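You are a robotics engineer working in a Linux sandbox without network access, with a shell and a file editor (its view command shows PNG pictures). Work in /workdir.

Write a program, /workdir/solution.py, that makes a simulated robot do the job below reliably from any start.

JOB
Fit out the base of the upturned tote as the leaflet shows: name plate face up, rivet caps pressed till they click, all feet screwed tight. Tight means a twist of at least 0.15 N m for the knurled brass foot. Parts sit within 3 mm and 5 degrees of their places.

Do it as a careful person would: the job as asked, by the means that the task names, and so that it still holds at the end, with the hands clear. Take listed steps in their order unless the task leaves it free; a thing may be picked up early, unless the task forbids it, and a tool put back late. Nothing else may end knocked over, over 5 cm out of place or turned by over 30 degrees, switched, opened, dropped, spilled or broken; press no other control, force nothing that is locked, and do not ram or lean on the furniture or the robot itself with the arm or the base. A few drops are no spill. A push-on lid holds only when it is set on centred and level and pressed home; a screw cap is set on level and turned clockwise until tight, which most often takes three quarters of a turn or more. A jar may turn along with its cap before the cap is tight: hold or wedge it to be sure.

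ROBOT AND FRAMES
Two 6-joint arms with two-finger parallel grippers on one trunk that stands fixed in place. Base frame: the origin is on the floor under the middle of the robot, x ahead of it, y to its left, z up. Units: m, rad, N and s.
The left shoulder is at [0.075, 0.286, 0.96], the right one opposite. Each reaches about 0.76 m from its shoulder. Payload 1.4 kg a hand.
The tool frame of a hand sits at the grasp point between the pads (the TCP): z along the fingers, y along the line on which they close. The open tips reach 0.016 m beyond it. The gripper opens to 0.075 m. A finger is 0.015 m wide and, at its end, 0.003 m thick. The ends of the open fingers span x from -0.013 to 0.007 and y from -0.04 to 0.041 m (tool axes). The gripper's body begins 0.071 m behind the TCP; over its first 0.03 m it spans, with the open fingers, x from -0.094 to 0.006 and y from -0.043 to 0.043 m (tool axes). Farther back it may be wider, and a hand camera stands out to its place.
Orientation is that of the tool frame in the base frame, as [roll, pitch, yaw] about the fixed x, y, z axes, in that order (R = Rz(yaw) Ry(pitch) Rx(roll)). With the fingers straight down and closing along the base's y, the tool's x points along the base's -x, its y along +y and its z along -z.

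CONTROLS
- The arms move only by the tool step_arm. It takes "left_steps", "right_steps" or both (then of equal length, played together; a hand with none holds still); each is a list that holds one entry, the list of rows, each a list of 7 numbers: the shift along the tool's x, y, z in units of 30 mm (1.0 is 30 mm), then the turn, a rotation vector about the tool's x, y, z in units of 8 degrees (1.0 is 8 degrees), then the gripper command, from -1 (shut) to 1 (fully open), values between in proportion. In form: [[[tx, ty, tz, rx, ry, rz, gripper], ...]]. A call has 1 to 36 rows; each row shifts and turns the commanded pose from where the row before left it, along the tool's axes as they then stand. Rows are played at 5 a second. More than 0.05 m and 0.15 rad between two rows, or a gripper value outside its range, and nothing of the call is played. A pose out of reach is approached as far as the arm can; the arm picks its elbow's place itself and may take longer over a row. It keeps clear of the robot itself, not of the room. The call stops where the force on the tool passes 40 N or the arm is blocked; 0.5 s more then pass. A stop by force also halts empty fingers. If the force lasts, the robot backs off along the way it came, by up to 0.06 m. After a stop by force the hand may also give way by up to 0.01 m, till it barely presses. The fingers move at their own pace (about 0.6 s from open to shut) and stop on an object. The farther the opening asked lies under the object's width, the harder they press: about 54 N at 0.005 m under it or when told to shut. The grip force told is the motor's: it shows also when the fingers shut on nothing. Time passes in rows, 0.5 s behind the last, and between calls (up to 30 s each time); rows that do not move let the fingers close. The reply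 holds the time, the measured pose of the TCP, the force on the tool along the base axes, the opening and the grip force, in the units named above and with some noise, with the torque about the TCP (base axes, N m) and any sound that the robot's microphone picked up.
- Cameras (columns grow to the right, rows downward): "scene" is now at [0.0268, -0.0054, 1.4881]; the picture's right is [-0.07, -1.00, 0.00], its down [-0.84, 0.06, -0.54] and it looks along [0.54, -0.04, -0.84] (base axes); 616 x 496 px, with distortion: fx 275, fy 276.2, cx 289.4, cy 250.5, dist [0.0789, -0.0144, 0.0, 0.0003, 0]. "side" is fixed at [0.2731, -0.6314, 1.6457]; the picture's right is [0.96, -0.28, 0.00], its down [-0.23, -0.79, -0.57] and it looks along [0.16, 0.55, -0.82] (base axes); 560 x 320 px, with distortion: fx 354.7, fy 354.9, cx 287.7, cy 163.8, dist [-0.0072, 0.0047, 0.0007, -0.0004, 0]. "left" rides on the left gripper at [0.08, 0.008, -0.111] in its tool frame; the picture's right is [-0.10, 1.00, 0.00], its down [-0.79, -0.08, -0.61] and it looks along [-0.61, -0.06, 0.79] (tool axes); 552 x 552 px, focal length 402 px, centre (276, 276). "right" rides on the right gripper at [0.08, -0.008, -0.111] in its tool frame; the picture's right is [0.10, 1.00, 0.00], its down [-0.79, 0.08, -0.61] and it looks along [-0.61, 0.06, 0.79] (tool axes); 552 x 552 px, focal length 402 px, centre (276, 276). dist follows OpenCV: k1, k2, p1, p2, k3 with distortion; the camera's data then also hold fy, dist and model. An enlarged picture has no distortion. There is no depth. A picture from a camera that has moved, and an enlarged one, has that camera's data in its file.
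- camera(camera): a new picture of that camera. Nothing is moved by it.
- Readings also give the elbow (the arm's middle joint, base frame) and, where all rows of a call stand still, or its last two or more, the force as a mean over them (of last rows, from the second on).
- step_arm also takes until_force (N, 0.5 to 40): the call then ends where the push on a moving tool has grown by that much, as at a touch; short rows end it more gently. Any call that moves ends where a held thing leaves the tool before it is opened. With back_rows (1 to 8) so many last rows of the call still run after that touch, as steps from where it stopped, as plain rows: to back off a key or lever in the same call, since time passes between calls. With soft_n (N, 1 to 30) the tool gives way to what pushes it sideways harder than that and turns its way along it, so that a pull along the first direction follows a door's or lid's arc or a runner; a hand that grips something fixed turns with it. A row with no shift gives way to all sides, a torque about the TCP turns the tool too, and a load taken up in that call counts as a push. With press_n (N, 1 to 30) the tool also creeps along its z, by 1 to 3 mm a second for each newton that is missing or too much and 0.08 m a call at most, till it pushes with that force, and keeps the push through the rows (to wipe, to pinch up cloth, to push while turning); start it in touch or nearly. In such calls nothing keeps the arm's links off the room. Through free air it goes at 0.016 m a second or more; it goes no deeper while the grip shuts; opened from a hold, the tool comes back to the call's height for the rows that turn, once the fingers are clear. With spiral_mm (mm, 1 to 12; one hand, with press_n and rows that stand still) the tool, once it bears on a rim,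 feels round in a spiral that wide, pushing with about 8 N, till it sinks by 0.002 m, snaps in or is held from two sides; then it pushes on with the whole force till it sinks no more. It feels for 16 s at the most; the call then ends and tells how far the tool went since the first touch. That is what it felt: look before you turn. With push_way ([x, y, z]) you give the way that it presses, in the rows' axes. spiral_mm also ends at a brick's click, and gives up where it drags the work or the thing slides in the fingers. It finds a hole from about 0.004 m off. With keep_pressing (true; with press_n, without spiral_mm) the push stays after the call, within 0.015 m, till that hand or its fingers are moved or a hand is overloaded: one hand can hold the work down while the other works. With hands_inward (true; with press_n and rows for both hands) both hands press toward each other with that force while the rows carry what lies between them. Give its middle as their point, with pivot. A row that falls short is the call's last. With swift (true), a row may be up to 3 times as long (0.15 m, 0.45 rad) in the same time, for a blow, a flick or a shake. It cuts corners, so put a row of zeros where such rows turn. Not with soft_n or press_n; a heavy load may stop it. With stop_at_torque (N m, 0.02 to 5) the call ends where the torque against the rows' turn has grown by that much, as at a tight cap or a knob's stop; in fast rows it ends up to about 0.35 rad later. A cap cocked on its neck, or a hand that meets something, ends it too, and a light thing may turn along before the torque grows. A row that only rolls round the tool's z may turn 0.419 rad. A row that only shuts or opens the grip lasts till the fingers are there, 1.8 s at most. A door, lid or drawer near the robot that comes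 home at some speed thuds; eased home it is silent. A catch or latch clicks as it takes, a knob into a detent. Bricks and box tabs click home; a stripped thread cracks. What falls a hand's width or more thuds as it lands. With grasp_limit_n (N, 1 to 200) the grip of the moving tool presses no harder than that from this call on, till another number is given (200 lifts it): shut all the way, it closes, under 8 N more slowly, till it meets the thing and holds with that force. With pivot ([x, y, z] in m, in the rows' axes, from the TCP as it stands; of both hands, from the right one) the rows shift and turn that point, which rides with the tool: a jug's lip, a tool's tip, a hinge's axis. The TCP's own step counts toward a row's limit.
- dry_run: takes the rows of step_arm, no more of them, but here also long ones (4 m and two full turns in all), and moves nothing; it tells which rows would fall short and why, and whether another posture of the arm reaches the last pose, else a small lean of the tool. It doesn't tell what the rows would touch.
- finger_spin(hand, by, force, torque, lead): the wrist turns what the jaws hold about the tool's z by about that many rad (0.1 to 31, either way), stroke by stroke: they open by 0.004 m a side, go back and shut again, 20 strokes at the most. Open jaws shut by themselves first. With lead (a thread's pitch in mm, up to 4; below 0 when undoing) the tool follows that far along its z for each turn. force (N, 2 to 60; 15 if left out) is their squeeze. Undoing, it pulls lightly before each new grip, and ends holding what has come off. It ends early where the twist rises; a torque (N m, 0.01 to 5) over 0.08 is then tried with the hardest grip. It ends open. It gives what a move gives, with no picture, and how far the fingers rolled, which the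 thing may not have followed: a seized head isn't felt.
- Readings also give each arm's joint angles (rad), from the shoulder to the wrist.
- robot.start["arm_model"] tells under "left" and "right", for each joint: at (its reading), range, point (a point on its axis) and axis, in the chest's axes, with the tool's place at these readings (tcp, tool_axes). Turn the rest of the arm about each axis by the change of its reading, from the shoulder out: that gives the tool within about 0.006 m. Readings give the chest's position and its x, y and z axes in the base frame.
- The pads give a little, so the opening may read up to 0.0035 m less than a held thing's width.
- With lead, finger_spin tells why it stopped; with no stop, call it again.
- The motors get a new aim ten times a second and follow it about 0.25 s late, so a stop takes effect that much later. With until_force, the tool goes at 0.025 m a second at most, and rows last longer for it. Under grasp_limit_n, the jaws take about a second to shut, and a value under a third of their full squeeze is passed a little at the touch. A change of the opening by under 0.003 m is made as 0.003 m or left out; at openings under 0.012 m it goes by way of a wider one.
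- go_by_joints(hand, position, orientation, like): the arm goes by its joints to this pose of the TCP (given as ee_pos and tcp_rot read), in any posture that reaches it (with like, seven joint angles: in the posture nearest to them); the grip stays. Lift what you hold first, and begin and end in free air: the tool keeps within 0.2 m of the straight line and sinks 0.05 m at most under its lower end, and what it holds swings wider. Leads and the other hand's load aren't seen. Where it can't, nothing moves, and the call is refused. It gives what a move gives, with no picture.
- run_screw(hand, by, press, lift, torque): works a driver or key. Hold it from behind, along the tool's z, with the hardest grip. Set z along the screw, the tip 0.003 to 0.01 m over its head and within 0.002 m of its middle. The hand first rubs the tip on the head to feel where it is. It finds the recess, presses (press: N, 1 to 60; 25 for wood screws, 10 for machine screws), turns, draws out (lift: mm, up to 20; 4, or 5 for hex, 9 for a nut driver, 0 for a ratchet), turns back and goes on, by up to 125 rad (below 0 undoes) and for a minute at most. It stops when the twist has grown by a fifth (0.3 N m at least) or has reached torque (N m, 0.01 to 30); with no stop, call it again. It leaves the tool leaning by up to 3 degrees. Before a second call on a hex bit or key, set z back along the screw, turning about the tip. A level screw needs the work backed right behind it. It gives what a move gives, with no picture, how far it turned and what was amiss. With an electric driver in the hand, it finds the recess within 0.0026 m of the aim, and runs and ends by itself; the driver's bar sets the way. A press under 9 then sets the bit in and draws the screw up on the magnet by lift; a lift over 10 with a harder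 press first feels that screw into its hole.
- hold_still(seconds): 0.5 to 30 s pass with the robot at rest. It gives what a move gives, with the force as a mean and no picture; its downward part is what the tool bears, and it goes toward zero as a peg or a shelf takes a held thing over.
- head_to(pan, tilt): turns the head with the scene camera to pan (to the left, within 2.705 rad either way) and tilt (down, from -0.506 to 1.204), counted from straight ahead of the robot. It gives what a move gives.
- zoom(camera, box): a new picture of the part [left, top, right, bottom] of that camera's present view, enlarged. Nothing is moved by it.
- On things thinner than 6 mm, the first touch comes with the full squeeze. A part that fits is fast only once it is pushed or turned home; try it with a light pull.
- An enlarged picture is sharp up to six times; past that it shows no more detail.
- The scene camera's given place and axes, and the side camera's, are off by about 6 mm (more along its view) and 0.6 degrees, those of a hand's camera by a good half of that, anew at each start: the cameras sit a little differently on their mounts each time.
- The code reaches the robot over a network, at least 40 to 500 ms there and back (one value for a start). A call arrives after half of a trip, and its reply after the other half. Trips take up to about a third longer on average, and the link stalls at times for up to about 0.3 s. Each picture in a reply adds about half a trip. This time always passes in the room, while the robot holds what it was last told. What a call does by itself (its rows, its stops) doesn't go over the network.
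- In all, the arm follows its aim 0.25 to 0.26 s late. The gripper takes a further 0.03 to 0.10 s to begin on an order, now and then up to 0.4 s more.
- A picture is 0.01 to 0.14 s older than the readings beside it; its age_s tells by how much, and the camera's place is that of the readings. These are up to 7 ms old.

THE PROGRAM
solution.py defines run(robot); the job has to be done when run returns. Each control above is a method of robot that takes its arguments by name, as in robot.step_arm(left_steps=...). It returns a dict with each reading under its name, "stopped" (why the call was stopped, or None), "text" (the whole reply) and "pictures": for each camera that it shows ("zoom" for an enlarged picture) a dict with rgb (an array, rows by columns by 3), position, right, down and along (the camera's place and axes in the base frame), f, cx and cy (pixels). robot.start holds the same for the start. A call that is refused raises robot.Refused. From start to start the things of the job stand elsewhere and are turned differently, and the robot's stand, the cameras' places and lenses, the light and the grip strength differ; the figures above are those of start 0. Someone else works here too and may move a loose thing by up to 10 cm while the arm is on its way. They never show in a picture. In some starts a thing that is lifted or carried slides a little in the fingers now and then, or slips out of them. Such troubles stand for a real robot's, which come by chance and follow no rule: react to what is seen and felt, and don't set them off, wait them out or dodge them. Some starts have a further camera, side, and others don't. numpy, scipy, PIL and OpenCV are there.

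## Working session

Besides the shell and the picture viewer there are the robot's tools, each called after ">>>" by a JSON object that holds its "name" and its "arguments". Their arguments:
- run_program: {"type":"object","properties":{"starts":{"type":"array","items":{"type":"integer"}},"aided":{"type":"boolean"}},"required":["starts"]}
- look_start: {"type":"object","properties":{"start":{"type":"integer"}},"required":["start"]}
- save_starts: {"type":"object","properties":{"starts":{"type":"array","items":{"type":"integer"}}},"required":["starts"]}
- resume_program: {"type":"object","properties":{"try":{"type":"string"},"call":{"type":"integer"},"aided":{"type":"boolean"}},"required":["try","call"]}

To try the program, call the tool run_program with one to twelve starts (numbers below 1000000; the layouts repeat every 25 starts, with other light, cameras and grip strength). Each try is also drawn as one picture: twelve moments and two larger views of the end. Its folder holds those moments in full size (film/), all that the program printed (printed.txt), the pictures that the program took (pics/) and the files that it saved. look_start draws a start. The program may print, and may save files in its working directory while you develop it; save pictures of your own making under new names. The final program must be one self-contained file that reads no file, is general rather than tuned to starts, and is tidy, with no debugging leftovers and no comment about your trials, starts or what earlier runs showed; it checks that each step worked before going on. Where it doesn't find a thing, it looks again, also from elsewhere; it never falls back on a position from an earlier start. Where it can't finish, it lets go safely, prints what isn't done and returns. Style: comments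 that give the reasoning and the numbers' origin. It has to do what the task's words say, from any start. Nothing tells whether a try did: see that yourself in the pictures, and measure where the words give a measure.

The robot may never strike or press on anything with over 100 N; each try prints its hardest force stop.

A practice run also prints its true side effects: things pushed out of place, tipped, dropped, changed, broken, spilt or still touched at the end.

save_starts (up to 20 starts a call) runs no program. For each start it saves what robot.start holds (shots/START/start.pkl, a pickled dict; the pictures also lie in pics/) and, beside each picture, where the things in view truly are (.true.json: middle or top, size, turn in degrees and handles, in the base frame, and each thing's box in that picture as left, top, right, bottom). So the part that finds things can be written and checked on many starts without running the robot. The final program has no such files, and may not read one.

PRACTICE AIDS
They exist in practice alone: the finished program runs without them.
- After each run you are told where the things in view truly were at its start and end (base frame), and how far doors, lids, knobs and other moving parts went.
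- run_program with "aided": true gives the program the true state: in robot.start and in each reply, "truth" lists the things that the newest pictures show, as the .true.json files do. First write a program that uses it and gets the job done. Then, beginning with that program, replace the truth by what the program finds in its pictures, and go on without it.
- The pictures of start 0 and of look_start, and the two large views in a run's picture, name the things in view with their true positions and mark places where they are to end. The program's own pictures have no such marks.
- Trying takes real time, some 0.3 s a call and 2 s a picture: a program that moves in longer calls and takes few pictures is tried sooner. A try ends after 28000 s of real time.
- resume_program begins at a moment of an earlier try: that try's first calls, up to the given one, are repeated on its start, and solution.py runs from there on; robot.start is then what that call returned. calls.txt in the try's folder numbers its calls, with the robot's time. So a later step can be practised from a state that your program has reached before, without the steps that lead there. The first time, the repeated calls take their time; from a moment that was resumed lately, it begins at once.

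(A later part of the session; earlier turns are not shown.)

```bash
cd /workdir && wc -l src/*.py && cat tools/build.py && cat src/k_job.py
```

```text
    77 src/a_geom.py
    27 src/b_dims.py
   224 src/c_view.py
   222 src/d_arm.py
    70 src/e_rig.py
   110 src/f_move.py
   201 src/g_parts.py
   368 src/h_bench.py
   213 src/i_hands.py
   246 src/i_survey.py
   313 src/j_work.py
   278 src/k_job.py
  2349 total
import glob,sys
src=''.join(open(f).read() for f in sorted(glob.glob('/workdir/src/*.py')))
open('/workdir/tmp/core.py','w').write(src)
if len(sys.argv)>1:
    src+='\n\n'+''.join(open(f).read() for f in sys.argv[1:])
open('/workdir/solution.py','w').write(src)


# ---------------------------------------------------------------------------------------------------------------
# The job
# ---------------------------------------------------------------------------------------------------------------
ALL_FITTED = [(kind, seat) for kind, seats in STEPS.items() for seat in seats]
TOTE_SHIFT = 0.037                      # with its scatter, this keeps the tote within the 5 cm that it may be out of place
HARD = 2.2                              # the cost of a grip at the very end of both reach and room


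class Job(Work):
    def __init__(self, robot):
        super().__init__(robot)
        self.home = None                # where the tote stood at first
        self.swung = False              # whether it has been moved by the robot since the scene camera last saw it
        self.roomy = False              # whether all that is left to do is known to be within reach

    def reach(self, p):
        return min(norm((p - arm.base)[:2]) for arm in self.arms.values())

    def hardest_first(self, seats):
        return sorted(seats, key=lambda seat: -self.reach((self.bench.tote.T @ seat)[:3, 3]))

    def plan(self, part, seat=None):
        seat = self.hardest_first(STEPS[part.kind])[-1] if seat is None else seat
        return Plan({arm: self.obstacles(arm, part) for arm in self.arms.values()}, self.bench, part, seat)

    def close_to_tote(self):
        return [part for part in self.bench.loose if part.kind.round and any(
            (np.abs(apply(inv(T), part.middle)[:2]) < TOTE_HALF + 0.16).all() for T in (self.bench.tote.T, self.home))]

    def take_costs(self, part, totes):
        """The cost of the best grip on a part, for each of some lists of boxes that the tote may fill."""
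        best, width = np.full(len(totes), np.inf), opening(part.kind)
        boxes = {arm: self.obstacles(arm, part, tote=False) for arm in self.arms.values()}
        for (own, grip), arm in itertools.product(sorted(grips(part.kind, part.T), key=lambda entry: entry[0]), boxes):
            cost = own + strain(arm, grip(part.T), width, boxes[arm]) if own < best.max() else np.inf
            if cost < best.max():
                q = arm.solve(grip(part.T))
                tight, roomy = (arm_hull(arm, q, width, caution=caution) for caution in (0.09, 0.2))
                best = np.array([old if old <= cost or gap(tight, tote) < 0 else min(old, cost + 0.4 * (gap(roomy, tote) < 0))
                                 for old, tote in zip(best, totes)])
        return best

    def place_for_tote(self, around, shift=TOTE_SHIFT):
        """Where, near the pose around, the tote should stand for its studs and the parts round it to be within reach; and
        the cost of the hardest grip then. A part can be taken in its turn, or be set aside before or after the move."""
        bench = self.bench
        places = [bench.tote.T] + [shifted(around, shift * rot_z(way)[:, 0]) @ frame(rot_z(turn))
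                                   for way in rad([90, 135, 180, 225, 270]) for turn in rad([0, -15, 15])]
        fixed = bench.fixtures() + [box_round(part.kind, part.T) for part in bench.loose if not part.kind.round]
        rim = np.array([(x, y, BOARD_Z - TOTE_Z) for x in np.linspace(-1, 1, 15) * PLINTH_HALF[0]
                        for y in np.linspace(-1, 1, 9) * PLINTH_HALF[1]])
        places = places[:1] + [T for T in places[1:] if bench.inside_board(T[:3, 3]) > 0.07
                               and gap(np.c_[apply(T, rim), np.full(len(rim), 0.012)], fixed) > 0]
        # Strokes get short from 0.55 m on, and there are none beyond 0.61 m.
        costs = np.array([sum((max(0.0, self.reach(p) - 0.55) / 0.025) ** 2 for p in apply(T, STUDS))
                          + (T is not places[0]) * (3 + 3 * abs(heading(inv(places[0]) @ T))) for T in places])
        astray = inv(around) @ places[0]
        costs[0] += 100 * (norm(astray[:2, 3]) > shift + 0.008 or abs(heading(astray)) > rad(24))
        totes = [bench.tote_boxes(T, fitted) for fitted in (bench.fitted, ALL_FITTED) for T in places]
        efforts = [np.zeros(len(places))]
        for part in self.close_to_tote():
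            early, late = self.take_costs(part, totes).reshape(2, -1)
            efforts.append(np.minimum(np.minimum(late, np.minimum(early, early[0]) + 0.4), 10))
        best = int(np.argmin(costs + 2 * np.sum(efforts, 0)))
        self.note("places", (costs + 2 * np.sum(efforts, 0)).round(1).tolist(), np.array(efforts)[:, best].round(2).tolist())
        return places[best], np.max(efforts, 0)[best]

    def set_aside(self, goal):
        """Moves the parts to free spots that would be hard, or harder, to take once the tote stands at goal with all
        fitted, unless they are harder still now. Returns the cost of the hardest grip that is left."""
        bench, hardest = self.bench, 0.0
        for part in self.close_to_tote():
            for _ in range(3):
                now, later = self.take_costs(part, [bench.tote_boxes(bench.tote.T, bench.fitted), bench.tote_boxes(goal, ALL_FITTED)])
                plan, due = self.plan(part), later > min(now + 0.4, HARD / 2) and now < min(later + 0.2, 1.5 * HARD)
                way = plan.taking(part.T, plan.resting)[1] if due else None
                self.note("aside", part.kind.name, part.T[:3, 3], round(now, 2), round(later, 2), bool(way))
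                if way is None:
                    break
                self.pick(way[0], part, way[1])
                if self.held:
                    self.lay_off()
                    later = 0.0
                    break
            hardest = max(hardest, later)
        return hardest

    def lay_off(self):
        for _ in range(4):
            _, S = self.plan(self.held).resting(self.working, self.H)
            self.put_down(self.working, self.taken_from if S is None else S)
            if not self.held:
                return
        raise Trouble(f"the {self.held.kind.name} does not come to stand")

    def walk_tote(self, goal):
        """Brings each end of the tote to its place in turn. The other end stays or is dragged behind."""
        bench = self.bench
        ends = [vec(way * PLINTH_HALF[0], 0, 0) for way in (1, -1)]
        for _ in range(4):
            T = bench.tote.T
            misses = apply(goal, ends) - apply(T, ends)
            self.note("walk", misses)
            studs = [at for kind, at in bench.landmarks() if kind is STUD and norm(misses[int(at[0, 3] < 0)]) > 0.008]
            if not studs:
                return
            # The leading end, and there the leading stud: lifting by that one balances the pull, which would tip the tote.
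            at = max(studs, key=lambda at: (T[:3, :3] @ (at[:3, 3] * (1, 3, 0)) + 3 * misses[int(at[0, 3] < 0)]) @ misses[int(at[0, 3] < 0)])
            lifted, resting = ends[::1 if at[0, 3] > 0 else -1]
            along = (apply(goal, lifted) - apply(T, resting)) * lifted[0]
            after = flat(*apply(goal, lifted), np.arctan2(along[1], along[0])) @ frame(p=-lifted)
            at = shifted(at, RUNNER.height * UP * any(kind is RUNNER for kind, _ in bench.fitted))
            self.swung = True
            self.swing(at, (after @ at)[:3, 3])
            self.check_tote()

    def move_tote(self, goal):
        """Returns the cost of the hardest grip that is left."""
        self.note("room", (goal - self.bench.tote.T)[:2, 3], round(np.degrees(heading(inv(self.bench.tote.T) @ goal))))
        self.bench.reserved = self.bench.tote_boxes(goal, [])
        hardest = self.set_aside(goal)
        if norm(unnudge(inv(goal) @ self.bench.tote.T) * (1, 1, 0, 0, 0, 0.1)) < 0.01:
            return hardest
        self.walk_tote(goal)
        return self.set_aside(self.bench.tote.T)

    def make_room(self):
        """Brings the tote into easy reach. If it would still hem a part in, it first goes farther till that is got out.
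        A closer look may show a part to be harder to take than it seemed; then all is planned once more."""
        self.home = self.bench.tote.T if self.home is None else self.home
        for _ in range(2):
            goal, hardest = self.place_for_tote(self.home)
            if hardest > HARD:
                farther, then = self.place_for_tote(goal, 0.06)
                if then < hardest - 0.5:
                    self.move_tote(farther)
                    goal, _ = self.place_for_tote(self.home)
            if self.move_tote(goal) < HARD:
                break
        self.roomy = True

    def choose(self, kind, seat):
        """The arm, the loose part and the grip that serve a seat best."""
        plans = [self.plan(part, seat) for part in self.bench.loose if part.kind is kind]
        ways = [(*plan.taking(plan.part.T, plan.seating), plan.part) for plan in plans]
        if all(way[0] > Plan.DETOUR + 1 for way in ways):
            ways += [(*plan.taking(plan.part.T, plan.going_on), plan.part) for plan in plans]
        cost, way, part = min(ways, key=lambda way: way[0], default=(np.inf, None, None))
        if way is None:
            self.roomy = False
            raise Trouble(f"no {kind.name} is within reach")
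        self.note("choose", kind.name, part.T[:3, 3], way[0].hand, round(cost, 2), round(np.degrees(lean_in_hand(inv(way[1](part.T)) @ part.T))))
        return way[0], part, way[1]

    def bring(self, kind, seat):
        """Gets a part onto the pins of a seat."""
        for _ in range(12):
            if not self.held:
                self.pick(*self.choose(kind, seat))
                continue
            arm = self.working
            cost, (to_seat, S) = self.plan(self.held, seat).going_on(arm, self.H)
            self.note("going on", round(cost, 2), to_seat, round(np.degrees(lean_in_hand(self.H))))
            if S is None:
                raise Trouble(f"the {kind.name} cannot be brought on as it is held")
            if not to_seat:
                self.put_down(arm, S)
                continue
            self.set_on(arm, S)
            self.release(arm)
            self.bench.fitted.append((kind, seat))
            self.bench.unfinished = True
            return self.rise(arm)
        raise Trouble(f"no {kind.name} gets to its seat")

    def finish(self, kind, seat):
        """Checks that a part is on the pins of its seat, and presses or screws it home."""
        bench = self.bench
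        for presses in range(4):
            at = self.see_seated(self.working, kind, seat)
            if at is None:
                raise Trouble(f"the {kind.name} is not on its pins")
            # A cap stands 2 mm proud before it snaps. One that has borne the full force twice may have done so unheard.
            if kind is not CAP or self.snapped or presses >= 2 and at[2, 3] < seat[2, 3] + 0.001:
                break
            self.press(shifted(seat, 0.0015 * UP))
        else:
            raise Trouble("the cap does not snap")
        if kind is FOOT:
            self.screw(bench.fitted[-1][1])
            bench.fitted[-1] = kind, frame(p=(*seat[:2, 3], RUNNER.height))
        bench.unfinished = False

    def get_clear(self):
        """Leaves the working hand empty and over the work."""
        arm = self.working
        self.ease_off(arm)
        if not self.held or not self.gripping(arm, self.held.kind):
            self.held = None
            self.jaws(arm, min(JAW_OPEN, arm.width + 2 * CLEAR * (arm.squeeze > 5)))
        q = raised(arm, arm.q, arm.tool[2, 3] + HOVER)      # this also works at the very end of the arm's reach
        if gap(arm_hull(arm, arm.q, arm.width), self.obstacles(arm)) < 0.015 and q is not None:
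            self.follow(arm, [arm.q + (q - arm.q) * share for share in np.linspace(0, 1, 4)])
        if self.held:
            self.lay_off()

    def check_tote(self):
        """If someone has moved the tote, that is where it belongs from now on."""
        before = self.bench.tote.T
        self.find_tote()
        if self.home is not None and not self.swung and norm((self.bench.tote.T - before)[:2, 3]) > 0.025:
            self.home = self.bench.tote.T @ inv(flat(*before[:2, 3], TOTE_Z, heading(before))) @ self.home
            self.roomy = False
        self.swung = False

    def check_seat(self, kind, seat):
        """Looks whether a part sits on the pins of a seat, as it may after a slip."""
        bench = self.bench
        if not bench.unfinished:
            bench.fitted.append((kind, seat))
            bench.unfinished = True
        arm, _ = self.go_to_view(self.merits(kind, bench.tote.T @ seat)[0])
        if arm is None or self.see_seated(arm, kind, seat) is None:
            bench.fitted.pop()
            bench.unfinished = False

    def fit(self, kind, seat):
        """Fits one part. After a trouble the hand is cleared and everything is looked at anew. Returns whether it is done."""
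        bench, self.snapped = self.bench, False
        for attempt in range(12):
            try:
                if attempt:
                    self.get_clear()
                    self.check_tote()
                    if bench.unfinished or kind in bench.missing():
                        self.check_seat(kind, seat)
                if bench.missing():
                    self.roomy = False
                    self.search()
                if not bench.unfinished:
                    if not self.roomy:
                        self.make_room()
                    self.bring(kind, seat)
                self.finish(kind, seat)
                return True
            except (Trouble, self.robot.Refused) as trouble:
                print(f"Fitting a {kind.name}: {trouble}.")
                if self.aim:
                    self.aim[0].setbacks.append(self.aim[1])
                self.aim = None
        return False

    def do(self):
        """The leaflet's steps in their order. Each part rests on those before it, so the first failure ends the job."""
        try:
            self.find_bench()
            for arm in self.arms.values():
                self.calibrate(arm)
            for kind, seats in STEPS.items():
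                for seat in self.hardest_first(seats):
                    if not self.fit(kind, seat):
                        raise Trouble(f"a {kind.name} could not be fitted")
        except (Trouble, self.robot.Refused) as trouble:
            print(f"Giving up: {trouble}.")
        for step in [self.get_clear] + [functools.partial(self.park, arm) for arm in self.arms.values()]:
            try:
                step()
            except (Trouble, self.robot.Refused) as trouble:
                print(f"Clearing the hands: {trouble}.")
        done = [kind for kind, _ in self.bench.fitted[:len(self.bench.fitted) - self.bench.unfinished]]
        undone = [f"{len(seats) - done.count(kind)} x {kind.name}" for kind, seats in STEPS.items() if done.count(kind) < len(seats)]
        print("Not fitted: " + ", ".join(undone) + "." if undone else "All parts are fitted.")


def run(robot):
    Job(robot).do()
```

```bash
cd /workdir && cat src/i_survey.py src/b_dims.py
```

```text
# ---------------------------------------------------------------------------------------------------------------
# Finding the bench, and calibrating on it
# ---------------------------------------------------------------------------------------------------------------
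HEAD_POSES = ((-0.1, 1.0), (0.1, 1.1), (-0.25, 0.9))    # pan and tilt from which the scene camera takes in the bench


def corners_of(T, half):
    return apply(T, [(x * half[0], y * half[1], 0) for x in (-1, 1) for y in (-1, 1)])


class Survey(Hands):
    def enlarge(self, whole, points):
        """An enlarged picture from the scene camera round some points. Whole is its plain picture."""
        uv, size = whole.project(points), vec(*whole.light.shape[::-1])
        return self.look("scene", [*np.clip(uv.min(0), 0, size - 20), *np.clip(uv.max(0), 20, size)])

    def learn_cast(self, camera, view):
        """The mat's colour, against what it is without a cast."""
        grid = np.stack(np.meshgrid(np.arange(-0.33, 0.33, 0.01), np.arange(-0.12, 0.12, 0.01), [0.0]), -1)[:, :, 0]
        uv = view.project(apply(self.calibration.place(0), grid))
        blue, yellow, hidden = (view.sample(image.astype(np.float32), uv) for image in (view.blue, view.yellow, view.hidden))
        shown = hidden == 0
        if camera not in self.casts and shown.sum() > 100:
            mat = shown & (blue > np.percentile(blue[shown], 85) - 0.12)
            self.casts[camera] = np.median(blue[mat]) - 0.25, np.median(yellow[mat]) - 0.04
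            view.balance(self.casts[camera])

    def take_places(self):
        self.bench.board, self.bench.tote = self.calibration.place(0), Thing(None, self.calibration.place(1))

    def overview(self, pan, tilt):
        for arm in self.arms.values():
            self.park(arm)
        self.call("head_to", pan=pan, tilt=tilt)
        return self.look("scene")

    def tote_near(self, whole, T):
        """The tote's pose if its seam shows near T, or None. Across the tote, the search stops short of the second seam.
        The whole seam gives 104 marks, and 70 of them show past the runners; a chance fit has about 30."""
        view = self.enlarge(whole, corners_of(T, TOTE_HALF + 0.04))
        starts = [(x, y, 0) for y in (0, 0.008, -0.008) for x in (0, 0.014, -0.014)]
        fits = [SEAM.fit(view, inv(view.T) @ T @ frame(p=start), 0.012) for start in starts]
        fits = [(len(SEAM.marks(view, fit[0], 0.002, 0.01)), view.T @ fit[0]) for fit in fits if fit and fit[2] >= 3]
        fits = [(marks - 1000 * abs(T[2, 3] - TOTE_Z), T) for marks, T in fits if marks > 45]
        if not fits:
            return None
        _, T = max(fits, key=lambda fit: fit[0])
        return flat(*view.on_level(view.project(T[:3, 3]), TOTE_Z), heading(T))

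    def tote_anywhere(self, whole):
        """The same for the best patch of leather. That takes in the tote's upper band, so it is centred 11 mm lower."""
        leather = np.clip((-whole.blue - 0.55) / 0.25, 0, 1)
        _, patch = next(patches(whole, leather, TOTE_Z - 0.011, TOTE_HALF + 0.003, 0.003))
        return self.tote_near(whole, shifted(patch, 0.011 * UP))

    def find_bench(self):
        """Finds the mat and the tote with the scene camera: first as patches of colour, then by their edges."""
        calibration = self.calibration
        for pan, tilt in HEAD_POSES:
            whole = self.overview(pan, tilt)
            blue = patches(whole, np.clip((whole.blue + 0.4) / 0.5, 0, 1), BOARD_Z, MAT_HALF, 0.004)
            mat = next(T for _, T in blue if T[0, 3] > 0.28)        # any nearer, it would lie on the robot's bluish deck
            calibration.places[0] = mat[0, 3], mat[1, 3], heading(mat)
            self.learn_cast("scene", whole)
            tote = self.tote_anywhere(whole)
            if tote is None:
                continue
            calibration.places[1] = tote[0, 3], tote[1, 3], heading(tote)
            calibration.views = []
            calibration.measure(self.enlarge(whole, corners_of(mat, MAT_HALF + 0.03)), 0.02, 0)
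            calibration.measure(self.enlarge(whole, corners_of(tote, TOTE_HALF + 0.03)), 0, 0.012)
            self.note("bench", [(fit[0], fit[3]) for view in calibration.views for fit in view.fits], calibration.places.copy())
            if all(view.fits and view.fits[0][3] >= 3 for view in calibration.views):
                calibration.update()
                return self.take_places()
        raise Trouble("the board or the tote cannot be found")

    def find_tote(self):
        """Looks whether the tote is still in its place, and if not, where it is now. Returns the plain picture."""
        before = self.bench.tote.T
        for pan, tilt in HEAD_POSES:
            whole = self.overview(pan, tilt)
            T = self.tote_near(whole, before)
            T = self.tote_anywhere(whole) if T is None else T
            if T is not None:
                self.bench.tote = Thing(None, flat(*T[:3, 3], heading(before) + wrap(heading(T) - heading(before), np.pi)))
                self.last_eye = None
                return whole
        raise Trouble("the tote cannot be found")

    def stances(self):
        """(arm, joint angles, camera's pose) drawn from all over the arms' reach, to choose views from."""
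        draw, stances = np.random.default_rng(0).uniform, []
        for arm in list(self.arms.values()) * 2500:
            radius, inward, z, yaw, lean = draw((0.16, -0.5, 0.80, -2.2, -0.45), (0.62, 1.1, 1.06, 2.2, 0.8))
            azimuth = -np.sign(arm.base[1]) * inward
            P = frame(attitude(azimuth + yaw, lean), (*(arm.base[:2] + radius * rot_z(azimuth)[:2, 0]), z))
            q = arm.solve(P, margin=0.12)
            if q is not None:
                stances.append((arm, q, P @ arm.camera_in_tool))
        return stances

    def in_sight(self, cameras, points):
        """For each pose of a hand's camera and each point: whether it shows, from no flatter than 30 degrees. The open
        fingers and their rail hide what lies under 0.17 of the focal length above the picture's middle, but for a gap."""
        rays = points - cameras[:, None, :3, 3]
        x, y, z = np.moveaxis(rays @ cameras[:, :3, :3], -1, 0)
        free = (np.abs(x) < 0.62 * z) & (y > -0.62 * z) & (y < np.where(np.abs(x) < 0.17 * z, 0.3, -0.17) * z)
        steep = -rays[..., 2] > 0.5 * np.linalg.norm(rays, axis=-1)
        return free & steep & ~self.bench.behind_tote(cameras[:, :3, 3], points)

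    def go_to_view(self, merits):
        """Takes the best stance that is clear of everything, and returns its arm and its place in the list."""
        for i in np.argsort(-merits)[:300]:
            arm, q, _ = self.stances[i]
            if np.isfinite(merits[i]) and gap(arm_hull(arm, q, JAW_OPEN), self.obstacles(arm)) > 0.025:
                if plan_route(arm, q, self.obstacles(arm), JAW_OPEN) is not None:
                    self.travel(arm, q)
                    self.jaws(arm, JAW_OPEN)
                    return arm, i
        return None, None

    def viewpoints(self, arm):
        """Stances well clear of everything, each with what its views of the mat and the seam would tell of the arm."""
        boxes, options = self.obstacles(arm), []
        for _, q, camera in [stance for stance in self.stances if stance[0] is arm][:900]:
            if q[2] < 0.7 or gap(arm_hull(arm, q, JAW_OPEN), boxes) < 0.05:
                continue
            eye, J, told = camera[:3, 3], Calibration.sensitivity(stance_at(arm, q), camera), []
            for i, target in enumerate(Calibration.TARGETS):
                points = apply(self.calibration.place(i), target.points[:, 1:])
                X = apply(inv(camera), points)
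                marks = np.c_[target.points[:, 0], X[:, :2] / X[:, 2:]][self.in_sight(camera[None], points)[0]]
                told.append(J.T @ target.information(marks, inv(camera) @ self.calibration.place(i), arm.lens[0]) @ J)
            rays = apply(camera @ inv(arm.camera_in_tool), [TIP_CORNER + (0, y, 0) for y in (-0.05, 0.05)]) - eye
            ground, face = (eye + rays * (z - eye[2]) / np.minimum(rays[:, 2:], -1e-3) for z in (TABLE_Z, TOTE_Z))
            on_leather = (np.abs(apply(inv(self.bench.tote.T), face)[:, :2]) < TOTE_HALF - 0.01).all(1)
            on_wood = [self.bench.inside_board(p) < -0.02 and 0.25 < p[0] < 0.7 and -0.6 < p[1] < 0.4 for p in ground]
            if (on_leather | on_wood & ~self.bench.behind_tote(eye[None], ground)[0]).all():
                told[1] += np.diag([0] * 10 + [1e7] * 3 + [0] * 3)      # the fingertips will show, to 0.3 mm
            options.append((q, told[0], told[0] + told[1]))
        return options

    def calibrate(self, arm):
        """Looks from eight stances or more, each time from the one that tells most. The first three go by the mat alone,
        since the tote has a second seam 2 cm under the first, which an arm that is 5 degrees off would mistake for it."""
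        calibration, options = self.calibration, self.viewpoints(arm)
        columns = calibration.COLUMNS[arm.hand]
        self.jaws(arm, JAW_OPEN)
        for k in range(14):
            doubt = calibration.covariance[columns, columns]
            gains = [np.linalg.slogdet(np.eye(16) + doubt @ option[1 if k < 3 else 2])[1] for option in options]
            try:
                self.travel(arm, options.pop(int(np.argmax(gains)))[0])
            except Trouble:
                continue
            self.call("hold_still", seconds=0.5)
            view = self.look(arm.hand)
            self.learn_cast(arm.hand, view)
            rays = fingertips(view, inv(arm.camera_in_tool), arm.width)
            if rays is not None:
                calibration.tips.append((arm, arm.width, rays))
            calibration.measure(view, *((0.025, 0) if k < 3 else (0.02, 0.01)))
            calibration.update()
            self.note("view", k, [(fit[0], fit[3]) for fit in view.fits], rays is not None, round(max(gains), 1))
            if k >= 7 and any(tip[0] is arm for tip in calibration.tips):
                break
        for reach in (0.008, 0.004):
            for view in calibration.views:
                calibration.measure(view, reach * 1.5, reach)
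            calibration.update()
        self.take_places()

    def clues(self, view):
        """(contrast, kind, pose) of the patches in a picture that have the colour and size of a missing part."""
        bench, clues = self.bench, []
        for kind in bench.missing():
            image = cv2.morphologyEx(kind.likeness(view.blue, view.yellow).astype(np.float32), cv2.MORPH_OPEN, np.ones((3, 3)))
            for floor in (BOARD_Z if kind.round else REST_Z, TOTE_Z):
                found = patches(view, image, floor + kind.height / 2, kind.half * (0.7 if kind.round else 0.95),
                                0.0015 if kind.round else 0.003)
                for contrast, T in itertools.islice(itertools.takewhile(lambda patch: patch[0] > 0.2, found), 30):
                    x, y, _ = apply(inv(bench.board), T[:3, 3])
                    over_tote = (np.abs(apply(inv(bench.tote.T), T[:3, 3])[:2]) < TOTE_HALF).all()
                    if (over_tote if floor == TOTE_Z else abs(x) < 0.5 and -0.215 < y < 0.24
                            and not bench.behind_tote(view.T[None, :3, 3], T[None, :3, 3]).any()):
                        clues.append((contrast, kind, T))
        return clues

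    def merits(self, kind, T):
        """How well each stance shows a part at T: wholly, from close by and at a slant. And the directions of sight."""
        cameras = np.array([camera for _, _, camera in self.stances])
        rays = T[:3, 3] - cameras[:, :3, 3]
        distance = np.linalg.norm(rays, axis=1)
        merits = (-5 * np.abs(distance - 0.15 - kind.half[0] / 2) - np.abs(rays[:, 2] / distance + 0.75)
                  - [0.1 * np.abs(q - arm.q).max() for arm, q, _ in self.stances])
        merits[~self.in_sight(cameras, corners_of(T, kind.half + 0.008)).all(1)] = -np.inf
        return merits, rays / distance[:, None]

    def inspect(self, kind, T):
        """Looks closely at a place where a part's middle may lie, from a second side if in doubt."""
        merits, sights = self.merits(kind, shifted(T, -kind.height / 2 * UP))
        best = (-1.0, None)
        for _ in range(2):
            arm, i = self.go_to_view(merits)
            if arm is None:
                break
            result = self.identify(arm, kind, T)
            self.note("inspect", kind.name, arm.hand, round(result[0], 2), result[1].T[:3, 3], round(np.degrees(result[1].tilt)))
            best = max(best, result, key=lambda result: result[0])
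            if not 0.1 < best[0] < 0.9:
                break
            merits += np.minimum(np.linalg.norm(sights - sights[i], axis=1), 0.6)
        if best[0] > 0.6 and not self.bench.taken(best[1].middle):
            self.bench.loose.append(best[1])

    def search(self):
        """Looks for the missing parts: with the scene camera, then with the hands where the tote has hidden the most.
        The longer a part stays missing, the fainter the clues that are followed up."""
        bench, cameras = self.bench, np.array([camera for _, _, camera in self.stances])
        view = self.enlarge(self.find_tote(), corners_of(bench.board, BOARD_HALF + 0.08))
        grid = apply(bench.board, list(itertools.product(np.arange(-0.46, 0.47, 0.02), np.arange(-0.2, 0.23, 0.02), [0.003])))
        unseen = np.array([1.0 if bench.inside_board(p) > -0.04 else 0.2 for p in grid])
        unseen *= np.where(bench.behind_tote(view.T[None, :3, 3], grid)[0], 1, 0.03)
        clues, tried, shown = [], [], None
        for least in (0.42, 0.42, 0.42, 0.36, 0.36, 0.3, 0.3, 0.25, 0.25, 0.2):
            clues += self.clues(view)
            for contrast, kind, T in sorted(clues, key=lambda clue: -clue[0]):
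                fresh = all(other is not kind or norm(T[:2, 3] - p) > 0.012 or contrast > was + 0.15 for was, other, p in tried)
                if contrast > least and kind in bench.missing() and fresh and not bench.taken(T[:3, 3]):
                    tried.append((contrast, kind, T[:2, 3]))
                    self.inspect(kind, T)
            if not bench.missing():
                return
            if shown is None:
                shown = np.vstack([self.in_sight(some, grid) & (np.linalg.norm(grid - some[:, None, :3, 3], axis=-1) < 0.42)
                                   for some in np.array_split(cameras, 20)])
            arm, i = self.go_to_view(shown @ unseen)
            if arm is None:
                return
            self.note("search", arm.hand, round(shown[i] @ unseen, 1), round(shown.any(0) @ unseen, 1))
            unseen *= np.where(shown[i], 0.1, 1)
            view = self.look(arm.hand)


# ---------------------------------------------------------------------------------------------------------------
# Sizes of the bench, the kit and the hand (m), measured in enlarged pictures. Where things stand is always looked up.
# ---------------------------------------------------------------------------------------------------------------
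TABLE_Z = 0.740
BOARD_Z = 0.749
REST_Z = 0.757                      # top of the slats on which the plate and the runners wait
PLINTH_Z = 0.761                    # top of the wooden plate under the tote
HANDLES_Z = 0.780
TOTE_Z = 0.8745                     # leather face of the tote; the tote's frame lies in its middle, x along its length
BOARD_HALF = vec(0.370, 0.150)
MAT_HALF = vec(0.368, 0.1458)       # the blue mat on the board
TOTE_HALF = vec(0.120, 0.060)
PLINTH_HALF = vec(0.135, 0.078)
HANDLES_HALF = vec(0.052, 0.079)
STITCH_HALF = vec(0.1142, 0.0545)   # the white seam round the leather face
STUDS = [vec(x, y, 0.0) for x in (0.086, -0.086) for y in (0.037, -0.037)]
POSTS = [vec(x, 0.0, 0.0) for x in (0.031, -0.031)]
# In the board's frame (x along it to the robot's right): the four slats, and the room behind it that the leaflet takes.
FIXTURES = ([(0.245 + x, 0.075, (0.005, 0.025), REST_Z) for x in (-0.02, 0.02)]
            + [(-0.255 + x, 0.045, (0.005, 0.068), REST_Z) for x in (-0.059, 0.059)] + [(0, 0.45, (0.6, 0.2), 1.03)])

JAW_OPEN = 0.075
TIP_Z = 0.016                       # the fingers end this far beyond the TCP
TIP_CORNER = vec(0.007, 0.0016, 0.0135)  # corner of a fingertip nearest to the camera; y counts from the pad's face
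DOWN = np.diag([-1.0, 1.0, -1.0])   # fingers down, camera on the robot's side
```

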